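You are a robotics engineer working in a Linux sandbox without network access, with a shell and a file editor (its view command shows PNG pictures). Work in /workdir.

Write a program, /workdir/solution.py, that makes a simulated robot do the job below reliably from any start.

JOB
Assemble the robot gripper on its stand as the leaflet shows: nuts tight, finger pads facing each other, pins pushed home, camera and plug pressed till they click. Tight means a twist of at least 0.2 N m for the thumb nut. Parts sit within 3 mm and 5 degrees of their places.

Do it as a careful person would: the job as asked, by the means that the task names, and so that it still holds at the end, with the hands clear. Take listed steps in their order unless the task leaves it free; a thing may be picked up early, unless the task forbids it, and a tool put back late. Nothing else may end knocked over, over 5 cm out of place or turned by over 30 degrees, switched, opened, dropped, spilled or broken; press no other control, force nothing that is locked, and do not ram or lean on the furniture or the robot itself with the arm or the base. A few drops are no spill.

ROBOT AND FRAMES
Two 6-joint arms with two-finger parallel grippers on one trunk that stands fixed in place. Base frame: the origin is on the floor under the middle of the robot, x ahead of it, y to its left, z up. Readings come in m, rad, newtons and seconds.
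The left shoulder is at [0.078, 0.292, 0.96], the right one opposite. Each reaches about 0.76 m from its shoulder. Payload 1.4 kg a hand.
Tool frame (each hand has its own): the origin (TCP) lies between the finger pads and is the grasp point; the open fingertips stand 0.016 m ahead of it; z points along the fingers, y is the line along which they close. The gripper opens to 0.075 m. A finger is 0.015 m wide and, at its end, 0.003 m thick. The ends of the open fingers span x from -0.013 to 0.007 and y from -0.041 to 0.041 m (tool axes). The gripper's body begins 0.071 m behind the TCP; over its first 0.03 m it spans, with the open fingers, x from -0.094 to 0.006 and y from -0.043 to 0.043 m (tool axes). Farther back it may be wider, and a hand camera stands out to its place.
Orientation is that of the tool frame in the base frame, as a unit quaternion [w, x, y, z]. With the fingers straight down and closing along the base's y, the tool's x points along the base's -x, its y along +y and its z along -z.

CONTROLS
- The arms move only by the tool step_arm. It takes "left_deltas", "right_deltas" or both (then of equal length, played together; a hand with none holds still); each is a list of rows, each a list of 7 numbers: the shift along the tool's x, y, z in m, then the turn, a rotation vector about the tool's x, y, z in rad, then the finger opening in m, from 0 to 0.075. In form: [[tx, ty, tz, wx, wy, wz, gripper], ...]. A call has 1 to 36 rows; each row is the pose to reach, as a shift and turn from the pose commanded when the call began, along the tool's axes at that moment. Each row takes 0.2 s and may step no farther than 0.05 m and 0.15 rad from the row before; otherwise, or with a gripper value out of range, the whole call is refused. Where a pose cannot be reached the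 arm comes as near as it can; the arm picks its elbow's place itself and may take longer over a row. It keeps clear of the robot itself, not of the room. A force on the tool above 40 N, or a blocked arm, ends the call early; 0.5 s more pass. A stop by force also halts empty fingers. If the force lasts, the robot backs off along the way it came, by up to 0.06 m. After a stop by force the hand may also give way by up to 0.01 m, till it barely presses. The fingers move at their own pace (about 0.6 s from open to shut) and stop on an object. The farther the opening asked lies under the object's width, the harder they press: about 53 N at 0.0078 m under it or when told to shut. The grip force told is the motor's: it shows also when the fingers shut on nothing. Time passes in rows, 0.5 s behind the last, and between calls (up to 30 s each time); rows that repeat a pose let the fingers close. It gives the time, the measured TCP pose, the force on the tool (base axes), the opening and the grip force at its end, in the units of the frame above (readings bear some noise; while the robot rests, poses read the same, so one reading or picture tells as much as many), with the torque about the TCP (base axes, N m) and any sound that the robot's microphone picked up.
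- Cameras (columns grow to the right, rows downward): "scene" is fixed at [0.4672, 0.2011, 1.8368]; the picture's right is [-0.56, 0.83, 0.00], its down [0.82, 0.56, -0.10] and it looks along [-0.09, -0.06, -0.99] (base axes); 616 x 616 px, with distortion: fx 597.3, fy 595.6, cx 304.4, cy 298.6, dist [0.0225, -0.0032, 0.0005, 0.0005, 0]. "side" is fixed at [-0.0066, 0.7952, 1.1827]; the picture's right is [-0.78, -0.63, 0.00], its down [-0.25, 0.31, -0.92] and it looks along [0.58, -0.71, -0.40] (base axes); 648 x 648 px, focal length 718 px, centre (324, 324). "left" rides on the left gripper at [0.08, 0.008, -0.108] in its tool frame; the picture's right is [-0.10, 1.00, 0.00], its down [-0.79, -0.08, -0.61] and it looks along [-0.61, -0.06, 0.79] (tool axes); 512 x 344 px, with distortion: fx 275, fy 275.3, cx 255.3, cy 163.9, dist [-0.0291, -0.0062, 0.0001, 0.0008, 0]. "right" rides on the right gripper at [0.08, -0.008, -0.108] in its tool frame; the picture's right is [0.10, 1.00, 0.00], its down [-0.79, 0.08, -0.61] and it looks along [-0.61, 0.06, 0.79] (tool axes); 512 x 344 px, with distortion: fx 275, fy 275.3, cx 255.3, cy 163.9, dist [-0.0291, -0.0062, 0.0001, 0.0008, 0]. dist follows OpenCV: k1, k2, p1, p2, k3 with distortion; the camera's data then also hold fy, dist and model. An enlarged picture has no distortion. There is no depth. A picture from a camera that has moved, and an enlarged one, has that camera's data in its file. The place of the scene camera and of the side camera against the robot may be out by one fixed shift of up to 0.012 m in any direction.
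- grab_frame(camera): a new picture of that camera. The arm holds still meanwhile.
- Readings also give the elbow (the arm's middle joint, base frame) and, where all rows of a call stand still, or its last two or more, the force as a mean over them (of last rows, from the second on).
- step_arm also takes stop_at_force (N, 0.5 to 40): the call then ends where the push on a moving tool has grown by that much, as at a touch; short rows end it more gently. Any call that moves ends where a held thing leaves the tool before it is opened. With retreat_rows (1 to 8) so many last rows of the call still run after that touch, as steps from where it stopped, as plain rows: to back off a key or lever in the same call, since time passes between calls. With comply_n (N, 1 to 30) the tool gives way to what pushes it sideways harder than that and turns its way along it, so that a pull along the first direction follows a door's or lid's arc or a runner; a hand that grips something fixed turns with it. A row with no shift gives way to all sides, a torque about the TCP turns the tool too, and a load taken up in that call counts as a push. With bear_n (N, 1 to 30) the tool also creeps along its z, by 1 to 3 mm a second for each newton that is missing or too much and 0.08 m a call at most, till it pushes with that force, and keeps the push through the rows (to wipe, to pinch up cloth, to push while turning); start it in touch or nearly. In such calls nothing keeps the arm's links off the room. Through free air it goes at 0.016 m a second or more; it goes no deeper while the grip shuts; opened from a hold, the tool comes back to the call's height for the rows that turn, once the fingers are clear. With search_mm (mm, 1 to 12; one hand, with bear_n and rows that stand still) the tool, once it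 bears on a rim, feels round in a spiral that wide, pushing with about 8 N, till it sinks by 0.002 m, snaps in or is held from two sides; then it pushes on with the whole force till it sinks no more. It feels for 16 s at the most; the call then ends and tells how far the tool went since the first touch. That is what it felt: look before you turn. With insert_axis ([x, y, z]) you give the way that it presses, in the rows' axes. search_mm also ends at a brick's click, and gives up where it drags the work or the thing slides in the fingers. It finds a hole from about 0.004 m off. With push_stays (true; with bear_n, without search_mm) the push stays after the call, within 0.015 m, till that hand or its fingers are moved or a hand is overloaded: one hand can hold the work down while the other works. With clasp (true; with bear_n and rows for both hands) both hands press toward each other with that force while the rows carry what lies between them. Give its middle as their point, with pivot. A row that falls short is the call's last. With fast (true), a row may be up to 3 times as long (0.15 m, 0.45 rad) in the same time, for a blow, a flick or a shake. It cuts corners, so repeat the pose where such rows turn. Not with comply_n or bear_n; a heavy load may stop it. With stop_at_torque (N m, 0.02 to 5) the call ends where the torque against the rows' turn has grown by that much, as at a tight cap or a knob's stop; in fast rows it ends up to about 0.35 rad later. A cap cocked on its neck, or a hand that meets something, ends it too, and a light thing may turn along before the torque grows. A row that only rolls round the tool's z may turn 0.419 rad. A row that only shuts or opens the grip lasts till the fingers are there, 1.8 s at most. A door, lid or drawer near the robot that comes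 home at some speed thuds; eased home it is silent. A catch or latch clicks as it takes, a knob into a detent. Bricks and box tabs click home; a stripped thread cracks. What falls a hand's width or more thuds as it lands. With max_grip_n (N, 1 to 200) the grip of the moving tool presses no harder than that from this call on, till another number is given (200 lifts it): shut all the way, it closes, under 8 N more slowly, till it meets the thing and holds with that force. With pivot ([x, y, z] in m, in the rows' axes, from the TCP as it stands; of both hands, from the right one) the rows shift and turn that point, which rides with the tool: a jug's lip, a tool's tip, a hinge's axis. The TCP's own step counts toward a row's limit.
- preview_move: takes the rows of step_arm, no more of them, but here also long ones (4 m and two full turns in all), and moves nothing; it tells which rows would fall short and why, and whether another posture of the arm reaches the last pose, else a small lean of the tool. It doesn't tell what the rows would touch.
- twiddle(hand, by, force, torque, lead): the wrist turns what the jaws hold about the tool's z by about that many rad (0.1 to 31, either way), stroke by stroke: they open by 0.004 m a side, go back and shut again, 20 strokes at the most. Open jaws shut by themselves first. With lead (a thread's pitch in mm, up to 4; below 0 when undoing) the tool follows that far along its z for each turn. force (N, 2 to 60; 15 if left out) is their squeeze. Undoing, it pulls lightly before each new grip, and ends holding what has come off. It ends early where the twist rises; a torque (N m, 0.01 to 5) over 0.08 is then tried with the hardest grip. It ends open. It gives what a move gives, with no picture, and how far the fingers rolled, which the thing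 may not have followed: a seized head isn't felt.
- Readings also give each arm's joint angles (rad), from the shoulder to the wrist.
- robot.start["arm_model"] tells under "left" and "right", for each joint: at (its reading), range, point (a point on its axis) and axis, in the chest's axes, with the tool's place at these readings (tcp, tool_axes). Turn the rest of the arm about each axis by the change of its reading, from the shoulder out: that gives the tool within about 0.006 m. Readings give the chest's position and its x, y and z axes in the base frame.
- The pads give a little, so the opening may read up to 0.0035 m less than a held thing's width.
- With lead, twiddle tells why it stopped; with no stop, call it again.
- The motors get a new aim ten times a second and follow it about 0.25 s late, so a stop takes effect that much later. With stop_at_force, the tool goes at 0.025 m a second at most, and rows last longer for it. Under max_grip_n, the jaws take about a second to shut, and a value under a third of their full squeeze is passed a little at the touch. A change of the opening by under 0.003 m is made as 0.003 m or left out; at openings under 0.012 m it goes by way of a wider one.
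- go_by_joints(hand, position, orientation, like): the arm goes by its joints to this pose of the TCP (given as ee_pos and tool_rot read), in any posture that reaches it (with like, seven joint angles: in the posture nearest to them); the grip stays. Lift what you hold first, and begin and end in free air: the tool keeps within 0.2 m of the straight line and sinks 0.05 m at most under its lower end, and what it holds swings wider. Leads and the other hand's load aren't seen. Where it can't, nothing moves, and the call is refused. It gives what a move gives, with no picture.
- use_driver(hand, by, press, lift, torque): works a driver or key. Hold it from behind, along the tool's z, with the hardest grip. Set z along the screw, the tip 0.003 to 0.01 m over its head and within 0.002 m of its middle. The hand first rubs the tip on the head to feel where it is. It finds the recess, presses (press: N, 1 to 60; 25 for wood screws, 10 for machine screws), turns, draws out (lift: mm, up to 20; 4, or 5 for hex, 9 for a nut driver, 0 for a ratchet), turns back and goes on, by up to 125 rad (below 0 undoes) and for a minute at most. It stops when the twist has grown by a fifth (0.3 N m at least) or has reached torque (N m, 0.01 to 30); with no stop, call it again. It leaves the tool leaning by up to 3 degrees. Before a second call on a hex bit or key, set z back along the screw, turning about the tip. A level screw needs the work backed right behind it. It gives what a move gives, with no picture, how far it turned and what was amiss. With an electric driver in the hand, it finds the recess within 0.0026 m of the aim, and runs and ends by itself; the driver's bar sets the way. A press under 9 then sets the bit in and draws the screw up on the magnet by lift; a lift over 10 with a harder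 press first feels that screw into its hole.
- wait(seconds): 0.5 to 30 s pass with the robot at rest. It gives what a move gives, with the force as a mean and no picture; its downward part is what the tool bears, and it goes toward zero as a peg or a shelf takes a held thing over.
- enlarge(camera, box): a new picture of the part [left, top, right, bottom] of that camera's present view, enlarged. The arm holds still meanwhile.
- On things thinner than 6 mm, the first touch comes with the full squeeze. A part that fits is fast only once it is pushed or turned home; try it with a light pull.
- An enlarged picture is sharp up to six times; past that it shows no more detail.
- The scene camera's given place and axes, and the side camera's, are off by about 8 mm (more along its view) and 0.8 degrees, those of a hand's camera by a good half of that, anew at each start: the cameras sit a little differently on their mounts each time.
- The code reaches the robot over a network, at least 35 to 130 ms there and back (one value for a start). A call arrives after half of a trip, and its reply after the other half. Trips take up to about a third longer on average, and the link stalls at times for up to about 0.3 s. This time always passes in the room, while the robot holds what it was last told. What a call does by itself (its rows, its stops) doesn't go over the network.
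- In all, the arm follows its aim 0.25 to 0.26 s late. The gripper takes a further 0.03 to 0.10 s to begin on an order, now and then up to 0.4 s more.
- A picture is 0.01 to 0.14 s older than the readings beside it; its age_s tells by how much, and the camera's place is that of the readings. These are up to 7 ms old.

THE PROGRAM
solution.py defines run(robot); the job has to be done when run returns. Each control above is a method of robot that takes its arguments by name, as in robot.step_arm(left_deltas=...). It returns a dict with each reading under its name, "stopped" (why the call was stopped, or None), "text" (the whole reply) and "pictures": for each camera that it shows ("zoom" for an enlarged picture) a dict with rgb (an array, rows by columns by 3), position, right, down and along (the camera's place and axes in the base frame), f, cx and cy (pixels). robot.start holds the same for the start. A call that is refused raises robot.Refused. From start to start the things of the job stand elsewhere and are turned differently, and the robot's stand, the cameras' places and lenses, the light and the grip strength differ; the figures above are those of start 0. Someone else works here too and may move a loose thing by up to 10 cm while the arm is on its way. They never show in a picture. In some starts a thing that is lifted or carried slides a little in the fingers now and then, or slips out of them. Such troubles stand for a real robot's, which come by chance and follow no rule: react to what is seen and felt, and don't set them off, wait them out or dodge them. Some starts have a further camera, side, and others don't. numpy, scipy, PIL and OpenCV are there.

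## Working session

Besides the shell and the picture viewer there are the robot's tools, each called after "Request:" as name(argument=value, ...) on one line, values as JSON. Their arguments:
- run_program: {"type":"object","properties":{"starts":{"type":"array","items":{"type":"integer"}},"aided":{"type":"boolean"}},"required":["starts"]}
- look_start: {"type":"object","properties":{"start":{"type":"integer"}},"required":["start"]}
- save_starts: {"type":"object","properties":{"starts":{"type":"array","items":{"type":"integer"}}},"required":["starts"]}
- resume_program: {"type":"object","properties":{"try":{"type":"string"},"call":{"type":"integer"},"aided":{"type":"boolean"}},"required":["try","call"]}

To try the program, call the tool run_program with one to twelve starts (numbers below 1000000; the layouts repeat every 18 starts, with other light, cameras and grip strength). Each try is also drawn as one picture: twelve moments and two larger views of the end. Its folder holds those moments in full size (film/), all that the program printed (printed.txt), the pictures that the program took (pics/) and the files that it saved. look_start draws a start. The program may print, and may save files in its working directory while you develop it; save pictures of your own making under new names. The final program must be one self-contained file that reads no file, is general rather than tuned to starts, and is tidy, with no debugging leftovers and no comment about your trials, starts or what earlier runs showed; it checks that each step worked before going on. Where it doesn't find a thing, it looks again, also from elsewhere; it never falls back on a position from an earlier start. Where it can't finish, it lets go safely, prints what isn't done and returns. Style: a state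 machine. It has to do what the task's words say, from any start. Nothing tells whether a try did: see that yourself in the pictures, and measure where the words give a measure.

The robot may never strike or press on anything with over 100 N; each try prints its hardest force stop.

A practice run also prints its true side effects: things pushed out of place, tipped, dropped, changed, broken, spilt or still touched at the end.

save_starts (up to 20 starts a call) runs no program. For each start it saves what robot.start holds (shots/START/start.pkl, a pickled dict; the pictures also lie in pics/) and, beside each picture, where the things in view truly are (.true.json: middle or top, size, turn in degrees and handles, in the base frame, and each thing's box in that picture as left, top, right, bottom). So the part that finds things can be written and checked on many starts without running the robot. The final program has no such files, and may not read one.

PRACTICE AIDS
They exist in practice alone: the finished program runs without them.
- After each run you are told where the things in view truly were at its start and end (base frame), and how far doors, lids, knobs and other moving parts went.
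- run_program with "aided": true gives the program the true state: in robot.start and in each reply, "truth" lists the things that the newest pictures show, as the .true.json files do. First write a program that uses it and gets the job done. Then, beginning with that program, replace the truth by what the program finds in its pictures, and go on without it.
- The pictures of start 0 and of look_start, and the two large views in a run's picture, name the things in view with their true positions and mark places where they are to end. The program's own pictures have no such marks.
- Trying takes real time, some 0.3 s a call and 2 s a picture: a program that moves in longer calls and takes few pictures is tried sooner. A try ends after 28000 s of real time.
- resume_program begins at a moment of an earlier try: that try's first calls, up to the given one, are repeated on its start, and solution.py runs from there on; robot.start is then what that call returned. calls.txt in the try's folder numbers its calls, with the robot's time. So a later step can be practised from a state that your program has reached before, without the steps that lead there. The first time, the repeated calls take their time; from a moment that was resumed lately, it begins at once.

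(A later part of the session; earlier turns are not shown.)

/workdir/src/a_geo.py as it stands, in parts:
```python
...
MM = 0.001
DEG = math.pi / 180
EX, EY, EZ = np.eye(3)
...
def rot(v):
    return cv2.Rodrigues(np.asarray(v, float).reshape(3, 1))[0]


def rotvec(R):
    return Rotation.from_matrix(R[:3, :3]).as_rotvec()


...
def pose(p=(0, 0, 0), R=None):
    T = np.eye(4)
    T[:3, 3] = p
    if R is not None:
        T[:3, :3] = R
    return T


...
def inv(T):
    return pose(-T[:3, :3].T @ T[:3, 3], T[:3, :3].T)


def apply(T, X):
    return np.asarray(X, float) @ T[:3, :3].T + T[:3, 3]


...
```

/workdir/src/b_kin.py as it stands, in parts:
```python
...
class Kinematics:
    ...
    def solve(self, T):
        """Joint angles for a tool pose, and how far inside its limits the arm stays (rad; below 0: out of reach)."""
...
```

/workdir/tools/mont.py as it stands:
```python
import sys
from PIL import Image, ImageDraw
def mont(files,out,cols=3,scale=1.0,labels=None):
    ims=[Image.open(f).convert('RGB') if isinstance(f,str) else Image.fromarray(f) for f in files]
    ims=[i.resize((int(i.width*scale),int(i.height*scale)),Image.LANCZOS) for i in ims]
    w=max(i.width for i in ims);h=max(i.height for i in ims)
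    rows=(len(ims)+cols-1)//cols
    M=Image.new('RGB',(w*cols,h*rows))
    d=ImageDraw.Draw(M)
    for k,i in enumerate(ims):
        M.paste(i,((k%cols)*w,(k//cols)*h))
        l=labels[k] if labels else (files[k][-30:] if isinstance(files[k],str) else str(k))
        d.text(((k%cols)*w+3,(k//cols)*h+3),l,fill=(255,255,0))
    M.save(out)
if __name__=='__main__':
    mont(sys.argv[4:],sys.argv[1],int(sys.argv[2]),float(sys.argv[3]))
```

View /workdir/v/a.png

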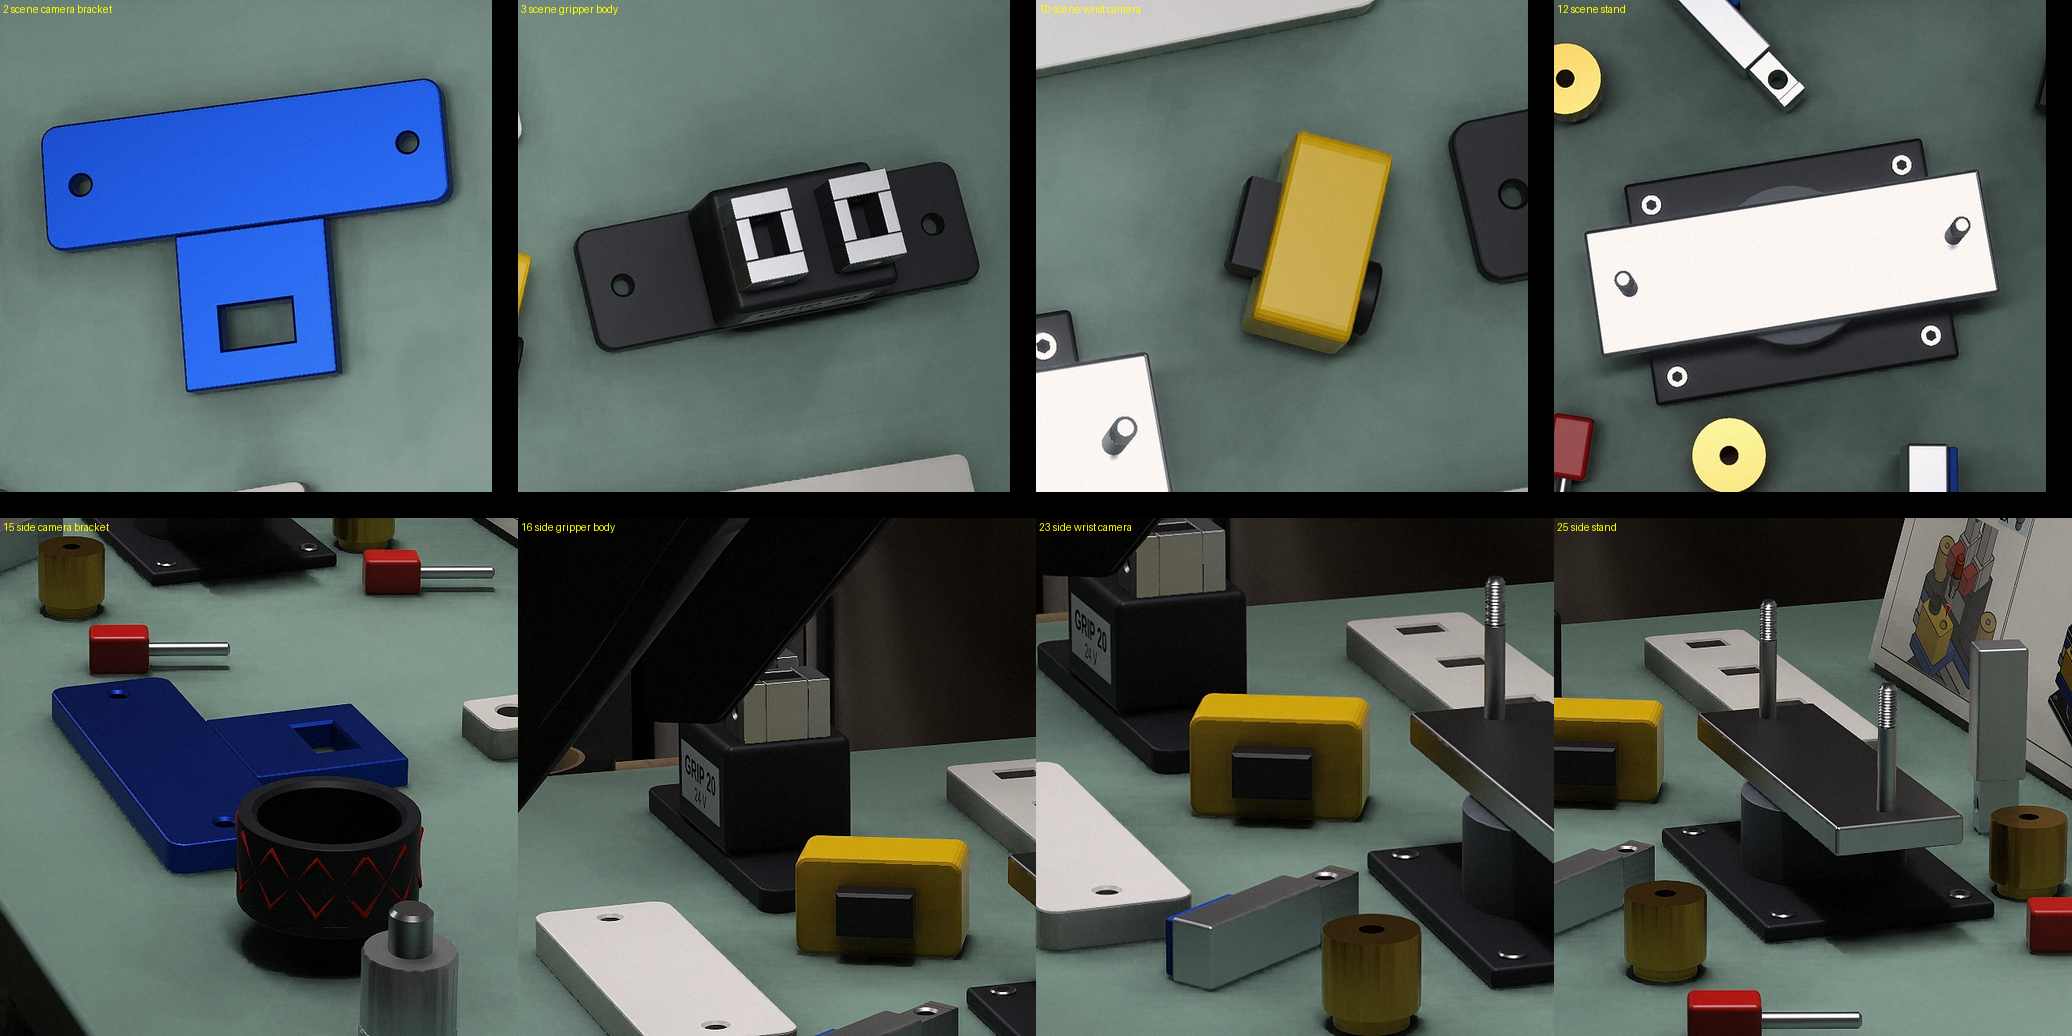

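```bash
cd /workdir && cat > src/c_model.py <<'E'


# ---------------------------------------------------------------- shapes

COLOURS = ["table", "blue", "red", "yellow", "brass", "orange", "white", "black", "metal"]
TABLE, BLUE, RED, YELLOW, BRASS, ORANGE, WHITE, BLACK, METAL = range(9)
OUTLINE, CREASE, MARK = range(3)


class Shape:
    """A thing made of rounded boxes. Sizes are given in mm and kept in m.

    An edge sample is a row of `rows`: core point, tangent, the normals of the two faces that meet there, the
    radius that rounds it, its kind, its colour and its solid. A mark is a line drawn on one face; its second
    normal points away from the darker side.
    """

    def __init__(self, step=1.0):
        self.step = step
        self.rows = np.zeros((0, 16))
        self.faces = np.zeros((0, 7))
        self.solids = []
        self.cloud = np.zeros((0, 3))

    def _edges(self, T, core, tangent, n1, n2, radius, kind, colour):
        core = np.atleast_2d(core)
        R = T[:3, :3].T
        parts = [apply(T, core * MM)] + [np.broadcast_to(v, core.shape) @ R for v in (tangent, n1, n2)]
        rest = np.tile([radius * MM, kind, colour, len(self.solids) - 1], (len(core), 1))
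        self.rows = np.vstack([self.rows, np.hstack(parts + [rest])])

    def _ring(self, a, b, corner):
        """Points and outward normals round a rectangle of half sizes a and b with round corners."""
        points, normals = [], []
        for k in range(4):
            n = rot(EZ * k * math.pi / 2) @ EX
            t = np.cross(EZ, n)
            out, half = (a, b - corner) if k % 2 == 0 else (b, a - corner)
            count = int(2 * half / self.step)
            for s in (np.arange(count) + 0.5) / max(count, 1) * 2 - 1:
                points.append(n * out + t * half * s)
                normals.append(n)
            count = max(int(corner * math.pi / 2 / self.step), 3) if corner > 1.9 else 0
            for s in (np.arange(count) + 0.5) / max(count, 1) * math.pi / 2:
                m = n * math.cos(s) + t * math.sin(s)
                points.append(n * (out - corner) + t * half + m * corner)
                normals.append(m)
        return np.array(points), np.array(normals)

    def box(self, size, at, colour, corner=0.0, fillet=0.0, R=None, ends=(1, 1), creases=True, sides=True):
        """A box with its middle at `at`. `corner` rounds it about its z, `fillet` rounds its two ends."""
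        a, b, c = np.array(size, float) / 2
        T = pose(np.array(at, float) * MM, R)
        corner = max(corner, fillet)
        turns = np.arange(16 if corner > 1.9 else 4) * (math.pi / 8 if corner > 1.9 else math.pi / 2)
        N = np.vstack([np.stack([np.cos(turns), np.sin(turns), 0 * turns], 1), EZ, -EZ])
        far = np.abs(N) @ [a - corner, b - corner, c] + corner * (N[:, 2] == 0)
        N = N @ T[:3, :3].T
        self.solids.append((N, far * MM + N @ T[:3, 3], T[:3, 3], math.sqrt(a * a + b * b + c * c) * MM))
        kind = CREASE if creases else OUTLINE
        P, n = self._ring(a, b, corner)
        for sign, shown in zip((-1, 1), ends):
            if shown:
                self._edges(T, P - n * fillet + EZ * sign * (c - fillet), np.cross(EZ, n), EZ * sign, n,
                            fillet, kind, colour)
        count = max(int(2 * (c - fillet) / self.step), 1)
        z = ((np.arange(count) + 0.5) / count * 2 - 1) * (c - fillet)
        for sx, sy in ((1, 1), (1, -1), (-1, 1), (-1, -1)) if sides else ():
            core = np.stack([0 * z + sx * (a - corner), 0 * z + sy * (b - corner), z], 1)
            self._edges(T, core, EZ, EX * sx, EY * sy, corner, kind if corner < 1.9 else OUTLINE, colour)
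        faces = [np.hstack([P + EZ * h, n]) for h in z[len(z) // 6::max(len(z) // 3, 1)]]
        for sign in (-1, 1):
            faces += [np.hstack([P * s + EZ * sign * c, 0 * P + EZ * sign])[::2] for s in (0.85, 0.6)]
        faces = np.vstack(faces)[::2]
        faces = np.hstack([apply(T, faces[:, :3] * MM), faces[:, 3:] @ T[:3, :3].T, 0 * faces[:, :1] + colour])
        self.faces = np.vstack([self.faces, faces])
        rim = np.vstack([P[::max(int(4 / self.step), 1)], P[::max(int(4 / self.step), 1)] * 0.5])
        levels = np.linspace(-c, c, int(2 * c / 8) + 2)
        self.cloud = np.vstack([self.cloud] + [apply(T, (rim + EZ * h) * MM) for h in levels])
        return self

    def rod(self, width, low, high, colour, at=(0, 0), fillet=0.0, **more):
        return self.box((width, width, high - low), (*at, (low + high) / 2), colour, width / 2, fillet, **more)

    def mark(self, size, at, colour, corner=0.0, R=None, dark_inside=True):
        """The rim of a hole or a patch on a face of the last solid; the face looks along the mark's z."""
        P, n = self._ring(size[0] / 2, size[1] / 2, corner)
        self._edges(pose(np.array(at, float) * MM, R), P, np.cross(EZ, n), EZ, n if dark_inside else -n, 0, MARK, colour)
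        return self

    def hole(self, width, at, colour, **more):
        return self.mark((width, width), at, colour, width / 2, **more)


def hidden(points, eye, solids, own=None, margin=-0.25 * MM):
    """Which points lie behind one of the convex solids (normals, offsets, middle, radius) as seen from `eye`."""
    out = np.zeros(len(points), bool)
    ray = eye - points
    length = np.linalg.norm(ray, axis=1) + 1e-9
    for k, (N, far, middle, radius) in enumerate(solids):
        to = middle - points
        miss = (to * to).sum(1) - ((to * ray).sum(1) / length) ** 2
        near = np.flatnonzero((miss < (radius + abs(margin)) ** 2) & ~out & (True if own is None else own != k))
        if len(near):
            gap, rate = far + margin - points[near] @ N.T, ray[near] @ N.T
            s = gap / np.where(np.abs(rate) < 1e-12, 1e-12, rate)
            enter = np.where(rate < 0, s, 0).max(1)
            leave = np.where(rate >= 0, s, 1).min(1)
            out[near] = enter < leave
    return out


def moved(solids, T):
    R, p = T[:3, :3], T[:3, 3]
    return [(N @ R.T, far + N @ R.T @ p, R @ middle + p, radius) for N, far, middle, radius in solids]


def visible_edges(shape, eye, blockers=()):
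    """The edge samples that show from `eye`, all in the shape's frame: point, tangent, outward way, kind, colour."""
    rows = shape.rows
    core, tangent, n1, n2 = rows[:, 0:3], rows[:, 3:6], rows[:, 6:9], rows[:, 9:12]
    radius, kind = rows[:, 12:13], rows[:, 13]
    view = eye - core
    view /= np.linalg.norm(view, axis=1, keepdims=True)
    f1, f2 = (n1 * view).sum(1), (n2 * view).sum(1)
    mark = kind == MARK
    outline = ~mark & (f1 * f2 <= 0)
    keep = outline | (mark & (f1 > 0.25)) | ((kind == CREASE) & (f1 > 0.2) & (f2 > 0.2))
    across = np.cross(tangent, view)
    size = np.linalg.norm(across, axis=1, keepdims=True)
    keep &= size[:, 0] > 0.2
    across *= np.sign((across * np.where(mark[:, None], n2, n1 + n2)).sum(1, keepdims=True)) / (size + 1e-9)
    points = core + radius * np.where(outline[:, None], across, (n1 + n2) * math.sqrt(0.5))
    keep = np.flatnonzero(keep)
    keep = keep[~hidden(points[keep] + 0.3 * MM * across[keep] * outline[keep, None], eye,
                        shape.solids, rows[keep, 15].astype(int), -0.1 * MM)]
    keep = keep[~hidden(points[keep], eye, blockers, None, 0.0)]
    return points[keep], tangent[keep], across[keep], np.where(outline, OUTLINE, kind)[keep].astype(int), \
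        rows[keep, 14].astype(int), keep
E
cat > tools/dims0.py <<'E'
D0=dict(
 pitch=57,
 sb_x=110,sb_y=80,sb_z=6,scr_x=46,scr_y=31,scr_d=7.5,col_d=56,col_h=26,fl_z=44,fl_t=8,fl_x=140,fl_y=44,stud_d=6,stud_h=86,
 sp_R=6,sp_hole=6.8,sp_f=0.6,
 br_R=6,br_hole=8,tab_w=52,tab_l=76,win_x=27,win_y=17,win_c=54,
 bo_t=8,bo_R=6,ho_x=64,ho_y=44,ho_z=48,ho_f=3,so_x=20,so_y=30,so_c=17,so_ix=12,so_iy=14,so_hz=57,so_hd=6,lab_x=40,lab_z=18,lab_c=28,bo_hole=8,
 nut_d=26,nut_c=4,nut_cd=20,nut_hole=6.5,
 pin_h=22,pin_d=5,pin_f=1.5,
 fi_x=14,fi_y=18,fi_t=18,ta_x=12,ta_y=14,pad_y=16,pad_z=26,pad_top=67,fi_hz=9,fi_hd=6,fi_f=0.6,
 cam_z=26,cam_f=2.5,ft_x=26,ft_y=16,ft_z=9.5,len_d=20,len_x=-12,len_z=4,sock_x=14,sock_d=12,
 pl_stub=9,pl_sd=10,pl_col=19,pl_cd=14,pl_f=2)
FRONT=rot(EX*math.pi/2)
def make(D):
    from types import SimpleNamespace
    d=SimpleNamespace(**D);S={}
    s=S['stand']=Shape(1.5)
    s.box((d.sb_x,d.sb_y,d.sb_z),(0,0,d.sb_z/2),BLACK,fillet=0.8,creases=False)
    for x in(-1,1):
        for y in(-1,1): s.hole(d.scr_d,(x*d.scr_x,y*d.scr_y,d.sb_z+0.3),METAL,dark_inside=False)
    s.rod(d.col_d,d.sb_z,d.col_h,BLACK,ends=(0,1))
    s.box((d.fl_x,d.fl_y,d.fl_t),(0,0,d.fl_z-d.fl_t/2),METAL,fillet=0.6)
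    for x in(-1,1): s.rod(d.stud_d,d.fl_z,d.stud_h,METAL,at=(x*d.pitch,0),fillet=1.2,ends=(0,1),creases=False)
    s=S['spacer plate']=Shape(1.5)
    s.box((140,44,12),(0,0,6),WHITE,d.sp_R,d.sp_f)
    for x in(-1,1): s.hole(d.sp_hole,(x*d.pitch,0,11.2),WHITE)
    s=S['camera bracket']=Shape(1.5)
    s.box((140,44,10),(0,0,5),BLUE,d.br_R,0.6)
    for x in(-1,1): s.hole(d.br_hole,(x*d.pitch,0,10),BLUE)
    s.box((d.tab_w,d.tab_l-21,10),(0,-(d.tab_l+21)/2,5),BLUE)
    s.mark((d.win_x,d.win_y),(0,-d.win_c,10),BLUE)
    s=S['gripper body']=Shape(1.5)
    s.box((140,44,d.bo_t),(0,0,d.bo_t/2),BLACK,d.bo_R,0.6,creases=False)
    for x in(-1,1): s.hole(d.bo_hole,(x*d.pitch,0,d.bo_t),BLACK)
    s.box((d.ho_x,d.ho_y,d.ho_z-4),(0,0,d.ho_z/2+2),BLACK,fillet=d.ho_f,ends=(0,1),creases=False)
    s.mark((d.lab_x,d.lab_z),(0,-d.ho_y/2,d.lab_c),WHITE,R=FRONT,dark_inside=False)
    for x in(-1,1):
        s.box((d.so_x,d.so_y,66-d.ho_z),(x*d.so_c,0,33+d.ho_z/2),METAL,fillet=0.3)
        s.mark((d.so_ix,d.so_iy),(x*d.so_c,0,66),METAL)
        s.hole(d.so_hd,(x*d.so_c,-d.so_y/2,d.so_hz),METAL,R=FRONT)
    s=S['thumb nut']=Shape(1.0)
    s.rod(d.nut_cd,0,d.nut_c,BRASS,ends=(1,0),creases=False)
    s.rod(d.nut_d,d.nut_c,26,BRASS); s.hole(d.nut_hole,(0,0,26),BRASS)
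    s=S['lock pin']=Shape(1.0)
    s.box((15,15,d.pin_h),(0,0,52-d.pin_h/2),RED,fillet=d.pin_f,creases=False)
    s.rod(d.pin_d,0,52-d.pin_h,METAL,fillet=0.8,ends=(1,0),creases=False)
    s=S['padded finger']=Shape(1.0)
    s.box((d.ta_x,d.ta_y,d.fi_t),(0,0,d.fi_t/2),METAL,fillet=0.6,ends=(1,0))
    s.hole(d.fi_hd,(0,-d.ta_y/2,d.fi_hz),METAL,R=FRONT).hole(d.fi_hd,(0,d.ta_y/2,d.fi_hz),METAL,R=FRONT.T)
    s.box((d.fi_x,d.fi_y,68-d.fi_t),(0,0,34+d.fi_t/2),METAL,fillet=d.fi_f)
    s.box((4,d.pad_y,d.pad_z),(d.fi_x/2+1,0,d.pad_top-d.pad_z/2),BLUE,fillet=0.8,creases=False)
    s=S['wrist camera']=Shape(1.0)
    s.box((d.ft_x,d.ft_y,d.ft_z),(0,0,-d.ft_z/2),BLACK,fillet=1.0,ends=(1,0),creases=False)
    s.box((52,32,d.cam_z),(0,0,d.cam_z/2),YELLOW,fillet=d.cam_f,creases=False)
    s.hole(d.sock_d,(d.sock_x,0,d.cam_z),YELLOW)
    s.rod(d.len_d,d.cam_z,d.cam_z+d.len_z,BLACK,at=(d.len_x,0),fillet=0.6,creases=False)
    s=S['link plug']=Shape(1.0)
    s.rod(d.pl_sd,0,d.pl_stub,METAL,fillet=0.8,ends=(1,0),creases=False)
    s.rod(15,d.pl_stub,d.pl_col,METAL,fillet=0.3,creases=False)
    s.rod(d.pl_cd,d.pl_col,33,ORANGE,fillet=d.pl_f,creases=False,ends=(0,1))
    return S
E
cat > tools/t_over.py <<'E'
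import pickle,sys
sys.path.insert(0,'tools')
from mont import mont
for f in('src/a_geo.py','src/b_kin.py','src/c_model.py','tools/dims0.py'): exec(open(f).read())
import time;t0=time.time();S=make(D0);print(time.time()-t0,{k:(len(s.rows),len(s.faces),len(s.cloud)) for k,s in S.items()})
Z=pickle.load(open('runs/005_start5/z.pkl','rb'))
for z in Z[1:13]: print(z[1],z[2])
E
python3 tools/t_over.py
```

```text
0.029178380966186523 {'stand': (1448, 1566, 1848), 'spacer plate': (524, 590, 708), 'camera bracket': (886, 1176, 1128), 'gripper body': (1262, 1425, 2170), 'thumb nut': (344, 380, 220), 'lock pin': (296, 150, 126), 'padded finger': (604, 330, 392), 'wrist camera': (672, 710, 574), 'link plug': (260, 280, 168)}
spacer plate {'name': 'spacer plate', 'centre': [0.358, 0.192, 0.726], 'size': [0.14, 0.044, 0.012], 'yaw': -88.0, 'tilt': 0, 'foot_top_z': [0.72, 0.732]}
camera bracket {'name': 'camera bracket', 'centre': [0.412, -0.131, 0.725], 'size': [0.14, 0.098, 0.01], 'yaw': 88.0, 'tilt': 0, 'foot_top_z': [0.72, 0.73]}
gripper body {'name': 'gripper body', 'centre': [0.432, 0.344, 0.753], 'size': [0.14, 0.044, 0.066], 'yaw': -88.0, 'tilt': 0, 'foot_top_z': [0.72, 0.786]}
padded finger {'name': 'padded finger', 'centre': [0.397, 0.104, 0.729], 'size': [0.017, 0.018, 0.068], 'yaw': 124.0, 'tilt': 90, 'foot_top_z': [0.72, 0.738]}
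lock pin {'name': 'lock pin', 'centre': [0.418, -0.029, 0.727], 'size': [0.015, 0.015, 0.052], 'yaw': -108.0, 'tilt': 90, 'foot_top_z': [0.72, 0.735]}
padded finger {'name': 'padded finger', 'centre': [0.563, 0.144, 0.754], 'size': [0.017, 0.018, 0.068], 'yaw': 80.0, 'tilt': 0, 'foot_top_z': [0.72, 0.788]}
lock pin {'name': 'lock pin', 'centre': [0.549, 0.018, 0.727], 'size': [0.015, 0.015, 0.052], 'yaw': -108.0, 'tilt': 90, 'foot_top_z': [0.72, 0.735]}
thumb nut {'name': 'thumb nut', 'centre': [0.406, 0.041, 0.733], 'size': [0.026, 0.026, 0.026], 'yaw': -100.0, 'tilt': 0, 'foot_top_z': [0.72, 0.746]}
thumb nut {'name': 'thumb nut', 'centre': [0.546, 0.078, 0.733], 'size': [0.026, 0.026, 0.026], 'yaw': -144.0, 'tilt': 0, 'foot_top_z': [0.72, 0.746]}
wrist camera {'name': 'wrist camera', 'centre': [0.439, 0.23, 0.736], 'size': [0.052, 0.032, 0.04], 'yaw': 156.0, 'tilt': 90, 'foot_top_z': [0.72, 0.752]}
link plug {'name': 'link plug', 'centre': [0.542, -0.168, 0.727], 'size': [0.015, 0.015, 0.033], 'yaw': -158.0, 'tilt': 90, 'foot_top_z': [0.72, 0.735]}
stand {'name': 'stand', 'centre': [0.48, 0.12, 0.76], 'size': [0.14, 0.08, 0.08]}
```

```bash
cd /workdir && cat > src/d_pic.py <<'E'


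# ---------------------------------------------------------------- pictures

def ramp(x, low, high):
    return np.clip((x - low) / (high - low), 0, 1)


def colour_shares(rgb, table):
    """How much each colour value looks like each of COLOURS, given the tint of the table's green."""
    logs = np.log(rgb + 6)
    light = rgb.mean(-1)
    fade = light / (light + 6)
    u = logs[..., 0] - logs[..., 1] - (table[0] + 0.22) * fade
    v = logs[..., 2] - logs[..., 1] - (table[1] + 0.09) * fade
    green = ramp(-u / fade.clip(0.3), 0.07, 0.15) * ramp(-u, 0.6, 0.45) * ramp(v - u, 0.55, 0.35) * ramp(v, -0.4, -0.25)
    blue = ramp(v, 0.12, 0.3) * ramp(v - u, 0.3, 0.55)
    red = ramp(u, 0.25, 0.5) * ramp(u + v, 0.1, 0.3) * ramp(v + 0.45 * u, 0.0, 0.15)
    gold = ramp(v, -0.15, -0.45) * ramp(u, -0.2, -0.08) * ramp(u + 0.55 * v, 0.15, 0.0)
    orange = ramp(u, 0.25, 0.45) * ramp(v + 0.2 * u, 0.0, -0.15)
    plain = (1 - green) * ramp(np.hypot(u, v), 0.4, 0.22)
    glare = ramp(light, 215, 240)
    return np.stack([green * (1 - glare), blue, red, gold, np.maximum(gold, 0.7 * glare), orange,
                     plain * ramp(light, 45, 80), plain * ramp(light, 120, 85), np.maximum(plain, 0.6 * green)])


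class Picture:
    """A picture without distortion. Pixel (0, 0) is the middle of the first pixel."""

    def __init__(self, shot, camera, table=None):
        self.camera = camera
        rgb = np.ascontiguousarray(shot["rgb"])
        self.f, self.centre = float(shot["f"]), np.array([shot["cx"], shot["cy"]], float) - 0.5
        self.size = np.array(rgb.shape[1::-1])
        if any(shot.get("dist", ())):
            given = np.array([[self.f, 0, self.centre[0]], [0, shot["fy"], self.centre[1]], [0, 0, 1]])
            wanted = np.array([[self.f, 0, self.centre[0]], [0, self.f, self.centre[1]], [0, 0, 1]])
            maps = cv2.initUndistortRectifyMap(given, np.array(shot["dist"], float), None, wanted,
                                               tuple(int(n) for n in self.size), cv2.CV_32FC1)
            rgb = cv2.remap(rgb, *maps, cv2.INTER_CUBIC, borderMode=cv2.BORDER_REPLICATE)
        U, _, V = np.linalg.svd(np.array([shot["right"], shot["down"], shot["along"]]).T)
        self.told = pose(shot["position"], U @ V)
        self.raw = rgb
        self.rgb = cv2.GaussianBlur(rgb.astype(np.float32), (0, 0), 0.6)
        self.table = self._table_tint() if table is None else table
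        self._maps = {}

    def _table_tint(self):
        pixels = cv2.resize(self.rgb, None, fx=0.25, fy=0.25, interpolation=cv2.INTER_AREA).reshape(-1, 3)
        logs = np.log(pixels[(pixels.mean(1) > 50) & (pixels.max(1) < 235)] + 1)
        tint = logs[:, [0, 2]] - logs[:, 1:2]
        tint = tint[(tint[:, 0] < -0.1) & (tint[:, 0] > -0.5) & (tint[:, 1] < 0.08) & (tint[:, 1] > -0.3)]
        return np.median(tint, 0) if len(tint) > 50 else np.array([-0.22, -0.09])

    def pixels(self, X):
        """Where points given in the camera's frame show."""
        return X[..., :2] / np.maximum(X[..., 2:], 1e-3) * self.f + self.centre

    def ray(self, uv):
        uv = (np.asarray(uv, float) - self.centre) / self.f
        return np.concatenate([uv, np.ones_like(uv[..., :1])], -1)

    def inside(self, uv, margin=0):
        return ((uv >= margin) & (uv <= self.size - 1 - margin)).all(-1)

    def sample(self, uv, image=None):
        flat = uv.reshape(len(uv), -1, 2).astype(np.float32)
        image = self.rgb if image is None else image
        out = cv2.remap(image, flat, None, cv2.INTER_LINEAR, borderMode=cv2.BORDER_REPLICATE)
        return out.reshape(uv.shape[:-1] + image.shape[2:])

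    def maps(self, shrink):
        """At 1 / shrink of the size: one map for each colour, then six for edges running in six directions."""
        if shrink not in self._maps:
            small = cv2.resize(self.rgb, None, fx=1 / shrink, fy=1 / shrink, interpolation=cv2.INTER_AREA)
            logs = np.log(small + 15)
            light = logs.mean(2, keepdims=True)
            both = np.concatenate([light, 1.5 * (logs - light)], 2)
            gx, gy = cv2.Sobel(both, cv2.CV_32F, 1, 0) / 4, cv2.Sobel(both, cv2.CV_32F, 0, 1) / 4
            xx, xy, yy = (gx * gx).sum(2), (gx * gy).sum(2), (gy * gy).sum(2)
            strength = (xx + yy) / (xx + yy + 0.15 ** 2) / (xx + yy + 1e-9)
            edges = [cv2.GaussianBlur(strength * ((xx - yy) * math.cos(2 * a) + 2 * xy * math.sin(2 * a)), (0, 0), 0.7)
                     for a in np.arange(6) * math.pi / 6]
            self._maps[shrink] = np.concatenate([colour_shares(small, self.table), edges]).astype(np.float32)
        return self._maps[shrink]


class Sight:
    """One shape as one picture should show it, for its pose M in the camera's frame."""

    def __init__(self, picture, shape, M, blockers=(), spacing=3.0):
        self.picture, self.shape = picture, shape
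        self.eye = inv(M)[:3, 3]
        self.blockers = moved(blockers, inv(M))
        X, tangent, across, kind, colour, row = visible_edges(shape, self.eye, self.blockers)
        C = apply(M, X)
        uv = picture.pixels(C)
        self.scale = picture.f / max(np.median(C[:, 2]) if len(C) else M[2, 3], 0.02)
        skip = max(int(spacing / (shape.step * MM * self.scale)), 1)
        keep = (C[:, 2] > 0.02) & picture.inside(uv, 3) & (row % skip == 0)
        self.X, self.kind, self.colour, self.row = X[keep], kind[keep], colour[keep], row[keep]
        self.tangent, self.across = tangent[keep], across[keep]
        self.length = skip * shape.step * MM
        self.found = None

    def project(self, M):
        """Pixels of the edge samples, and the edges' outward normals in the picture."""
        C = apply(M, self.X)
        uv = self.picture.pixels(C)
        along = self.picture.pixels(C + 1e-4 * self.tangent @ M[:3, :3].T) - uv
        out = self.picture.pixels(C + 1e-4 * self.across @ M[:3, :3].T) - uv
        n = along[:, ::-1] * [1, -1]
        n *= np.sign((n * out).sum(1, keepdims=True)) / (np.linalg.norm(n, axis=1, keepdims=True) + 1e-12)
        return uv, n

    def probes(self, M, shrink):
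        """Places, map numbers and weights whose weighted sum of map values tells how well the shape fits."""
        uv, n = self.project(M)
        way = np.round(np.arctan2(n[:, 1], n[:, 0]) / (math.pi / 6)).astype(int) % 6
        faces = self.shape.faces
        facing = (faces[:, 3:6] * (self.eye - faces[:, :3])).sum(1) / np.linalg.norm(self.eye - faces[:, :3], axis=1)
        faces = faces[facing > 0.2]
        faces = faces[::max(len(faces) // 150, 1)]
        lifted = faces[:, :3] + faces[:, 3:6] * 0.4 * MM
        faces = faces[~hidden(lifted, self.eye, self.shape.solids + self.blockers)]
        spots = self.picture.pixels(apply(M, faces[:, :3]))
        shown = self.picture.inside(spots)
        spots, tint = spots[shown], faces[shown, 6].astype(int)
        rim = (self.kind == OUTLINE) & (self.colour != METAL)
        weight = np.where(self.kind == CREASE, 0.5, 1.0)
        return (np.vstack([uv, spots, uv[rim] + n[rim] * 2.0 * shrink]),
                np.concatenate([way + len(COLOURS), tint, self.colour[rim]]),
                np.concatenate([1.5 * weight / max(weight.sum(), 1), np.full(len(spots), 0.6 / max(len(spots), 1)),
                                np.full(rim.sum(), -0.4 / max(len(uv), 1))]))

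    def look(self, M, reach):
        """Look for picture edges up to `reach` pixels to both sides of each sample."""
        uv, n = self.project(M)
        if not len(uv):
            self.found = uv, n, np.zeros((0, 1)), np.zeros((0, 1))
            return
        steps = np.arange(-int(reach) - 4, int(reach) + 5)
        line = uv[:, None] + steps[:, None] * n[:, None]
        side = n[:, None, ::-1] * [1, -1]
        profile = sum(self.picture.sample(line + k * side) for k in (-1.5, 0, 1.5)) / 3
        change = profile[:, 2:] - profile[:, :-2]
        mean = cv2.blur(profile, (9, 1))[:, 1:-1] + 15
        tone = mean / np.linalg.norm(mean, axis=2, keepdims=True)
        lighter = (change * tone).sum(2)
        tinted = (change * change).sum(2) - lighter ** 2
        power = np.sqrt(lighter ** 2 + 4 * tinted.clip(0)) / np.linalg.norm(mean, axis=2)
        before, here, after = power[:, 2:-4], power[:, 3:-3], power[:, 4:-2]
        offset = steps[4:-4] + 0.5 * (before - after) / np.minimum(before - 2 * here + after, -1e-6)
        merit = here ** 2 / (here ** 2 + 0.07 ** 2) * (1 + 0.5 * here.clip(0, 0.6)) / 1.3
        merit = merit * ((here > before) & (here >= after))
        share = colour_shares(profile, self.picture.table)[self.colour, np.arange(len(uv))]
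        inner, outer = share[:, 2:-6], share[:, 6:-2]
        vivid = ((self.colour > TABLE) & (self.colour < WHITE))[:, None]
        plain = ((self.colour == WHITE) | (self.colour == BLACK))[:, None]
        outline, mark = (self.kind == OUTLINE)[:, None], (self.kind == MARK)[:, None]
        merit = merit * np.where(outline & vivid, (0.15 + 0.85 * inner) * (1 - 0.6 * outer), 1)
        merit = merit * np.where(outline & plain, (0.4 + 0.6 * inner) * (1 - 0.4 * outer), 1)
        merit = merit * np.where(mark & (lighter[:, 3:-3] < 0), 0.3, 1) * self.picture.inside(line[:, 4:-4], 2)
        best = np.argsort(-merit, 1)[:, :4]
        self.found = uv, n, np.take_along_axis(offset, best, 1).clip(-99, 99), np.take_along_axis(merit, best, 1)

    def misses(self, M, spread):
        """For each sample: how far the likeliest picture edge lies from it (pixels), and its weight."""
        uv, n, offset, merit = self.found
        miss = offset - ((self.picture.pixels(apply(M, self.X)) - uv) * n).sum(1, keepdims=True)
        weight = merit / (1 + (miss / spread) ** 2) ** 2
        pick = weight.argmax(1)[:, None]
        return np.take_along_axis(miss, pick, 1)[:, 0], np.take_along_axis(weight, pick, 1)[:, 0]

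    def support(self, M, spread):
        """The share of the edges that the picture bears out."""
        weight = np.where(self.kind == CREASE, 0.3, 1.0)
        return float(self.misses(M, spread)[1] @ weight / max(weight.sum(), 1)) if len(weight) else 0.0

    def equations(self, M, spread):
        """Normal equations for a small shift and turn of the shape in its own frame."""
        if len(self.X) < 4:
            return np.zeros((6, 6)), np.zeros(6)
        miss, weight = self.misses(M, spread)
        C, n = apply(M, self.X), self.found[1]
        push = np.hstack([n, -(n * C[:, :2]).sum(1, keepdims=True) / C[:, 2:]]) * self.picture.f / C[:, 2:] @ M[:3, :3]
        J = np.hstack([push, np.cross(self.X, push)])
        noise = (0.15 * MM * self.scale) ** 2 + 0.3 ** 2 + (0.25 * spread) ** 2
        weight = weight * np.where(self.kind == CREASE, 0.3, 1.0) / noise * min(self.length / (6 * MM), 1)
        return (J * weight[:, None]).T @ J, J.T @ (weight * miss)


def nudge(T, d):
    """The pose T shifted and turned by the six numbers d in its own frame."""
    return T @ pose(d[:3], rot(d[3:6]))


def adjoint(T):
    """Carries a small motion given in the frame T over to T's parent frame."""
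    R, (x, y, z) = T[:3, :3], T[:3, 3]
    A = np.zeros((6, 6))
    A[:3, :3] = A[3:, 3:] = R
    A[:3, 3:] = np.array([[0, -z, y], [z, 0, -x], [-y, x, 0]]) @ R
    return A


def shift_scores(picture, probes, reach, shrink):
    """The score of a set of probes for each shift of the picture within `reach` steps of `shrink` pixels."""
    key = ("padded", shrink, reach)
    if key not in picture._maps:
        picture._maps[key] = np.pad(picture.maps(shrink), ((0, 0), (reach, reach), (reach, reach)))
    padded = picture._maps[key]
    uv, layer, weight = probes
    at = np.round((uv + 0.5) / shrink - 0.5).astype(int)
    good = (at >= 0).all(1) & (at[:, 0] < padded.shape[2] - 2 * reach) & (at[:, 1] < padded.shape[1] - 2 * reach)
    windows = np.lib.stride_tricks.sliding_window_view(padded, (2 * reach + 1,) * 2, (1, 2))
    return np.tensordot(weight[good].astype(np.float32), windows[layer[good], at[good, 1], at[good, 0]], 1)
E
cat > tools/dev.py <<'E'
import pickle,sys,time,json,glob
sys.path.insert(0,'/workdir/tools')
from mont import mont
for f in('src/a_geo.py','src/b_kin.py','src/c_model.py','src/d_pic.py','tools/dims0.py'): exec(compile(open('/workdir/'+f).read(),f,'exec'))
np.set_printoptions(precision=3,suppress=True,linewidth=200)
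def draw(pic,sights,scale=1,spread=1.5):
    im=cv2.resize((255*(pic.raw/255.)**0.7).astype(np.uint8),None,fx=scale,fy=scale,interpolation=cv2.INTER_CUBIC)
    for s,M in sights:
        if not len(s.X): continue
        uv,n=s.project(M)
        w=s.misses(M,spread)[1] if s.found is not None else np.ones(len(uv))
        for p,ww,k in zip(uv,w,s.kind):
            q=np.round((p+0.5)*scale-0.5).astype(int)
            if 0<=q[0]<im.shape[1]-1 and 0<=q[1]<im.shape[0]-1:
                im[q[1]:q[1]+2,q[0]:q[0]+2]=((0,255,0) if k!=CREASE else (0,255,255)) if ww>0.3 else (255,0,255)
    return im
CEN={'spacer plate':(0,0,6),'camera bracket':(0,-27,5),'gripper body':(0,0,33),'padded finger':(1.5,0,34),'lock pin':(0,0,26),'thumb nut':(0,0,13),'wrist camera':(0,0,10),'link plug':(0,0,16.5)}
def true_pose(t,sign=1):
    R=rot(EZ*t['yaw']*DEG)@rot(EX*sign*t['tilt']*DEG)
    c=np.array(t['centre'],float); 
    if t['name'] in('lock pin','link plug') and t['tilt']==90 and c[2]<0.73: c[2]=0.7275
    return pose(c-R@np.array(CEN[t['name']])*MM,R)
def fit_one(pic,shape,M,prior,blockers=(),spreads=(8,4,2,1.2)):
    M0=M.copy()
    for sp in spreads:
        s=Sight(pic,shape,M,blockers); s.look(M,2.5*sp)
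        for it in range(3):
            H,g=s.equations(M,sp)
            D=inv(M0)@M; e=np.r_[D[:3,3],rotvec(D)]
            M=nudge(M,np.linalg.solve(H+prior,g-prior@e))
    return M,s
def coarse(pic,shape,Ms,reach,shrink,blockers=()):
    best=(-9,None)
    for M in Ms:
        s=Sight(pic,shape,M,blockers,spacing=shrink*1.5)
        sc=shift_scores(pic,s.probes(M,shrink),reach,shrink)
        j,i=np.unravel_index(sc.argmax(),sc.shape)
        if sc[j,i]>best[0]:
            c=apply(M,s.X).mean(0); d=np.array([i-reach,j-reach,0])*shrink*c[2]/pic.f
            best=(sc[j,i],pose(d)@M)
    return best
E
cat > tools/t_over.py <<'E'
exec(open('tools/dev.py').read())
S=make(D0)
Z=pickle.load(open('runs/005_start5/z.pkl','rb'))
ims=[];lab=[]
for i in [1,2,3,4,5,8,10,11,12,16,17,23,25]:
    z=Z[i];pic=Picture(z[3],z[0],Picture(Z[0 if i<13 else 13][3],'').table)
    if z[1]=='stand': Ts=[pose([0.48,0.11,0.72],rot(EZ*a*DEG)) for a in range(-96,-83,3)]
    else: Ts=[true_pose(z[2],s) for s in(1,-1)]
    sc,M=coarse(pic,S[z[1]],[inv(pic.told)@T for T in Ts],40,4)
    M,s=fit_one(pic,S[z[1]],M,np.diag(1/np.array([.003]*3+[.01]*3)**2))
    print(i,z[1],round(sc,2),round(s.support(M,1.5),2),(pic.told@M)[:3,3])
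    if i in(3,4,10,11,12,16,17,23,25): ims.append(draw(pic,[(s,M)]))
mont(ims,'v/a.png',3,1)
E
python3 tools/t_over.py
```

```text
1 spacer plate 1.63 0.59 [0.358 0.198 0.729]
2 camera bracket 1.75 0.6 [ 0.384 -0.126  0.728]
3 gripper body 1.33 0.38 [0.431 0.354 0.721]
4 padded finger 1.4 0.49 [0.425 0.127 0.73 ]
5 lock pin 1.55 0.49 [ 0.441 -0.032  0.728]
8 thumb nut 1.68 0.63 [0.405 0.045 0.72 ]
10 wrist camera 1.58 0.45 [0.434 0.227 0.738]
11 link plug 0.83 0.23 [ 0.523 -0.145  0.73 ]
12 stand 1.55 0.56 [0.485 0.115 0.717]
16 gripper body 0.75 0.33 [0.428 0.351 0.726]
17 padded finger 1.16 0.46 [0.421 0.123 0.736]
23 wrist camera 1.56 0.45 [0.43  0.224 0.742]
25 stand 1.1 0.44 [0.48  0.11  0.724]
```

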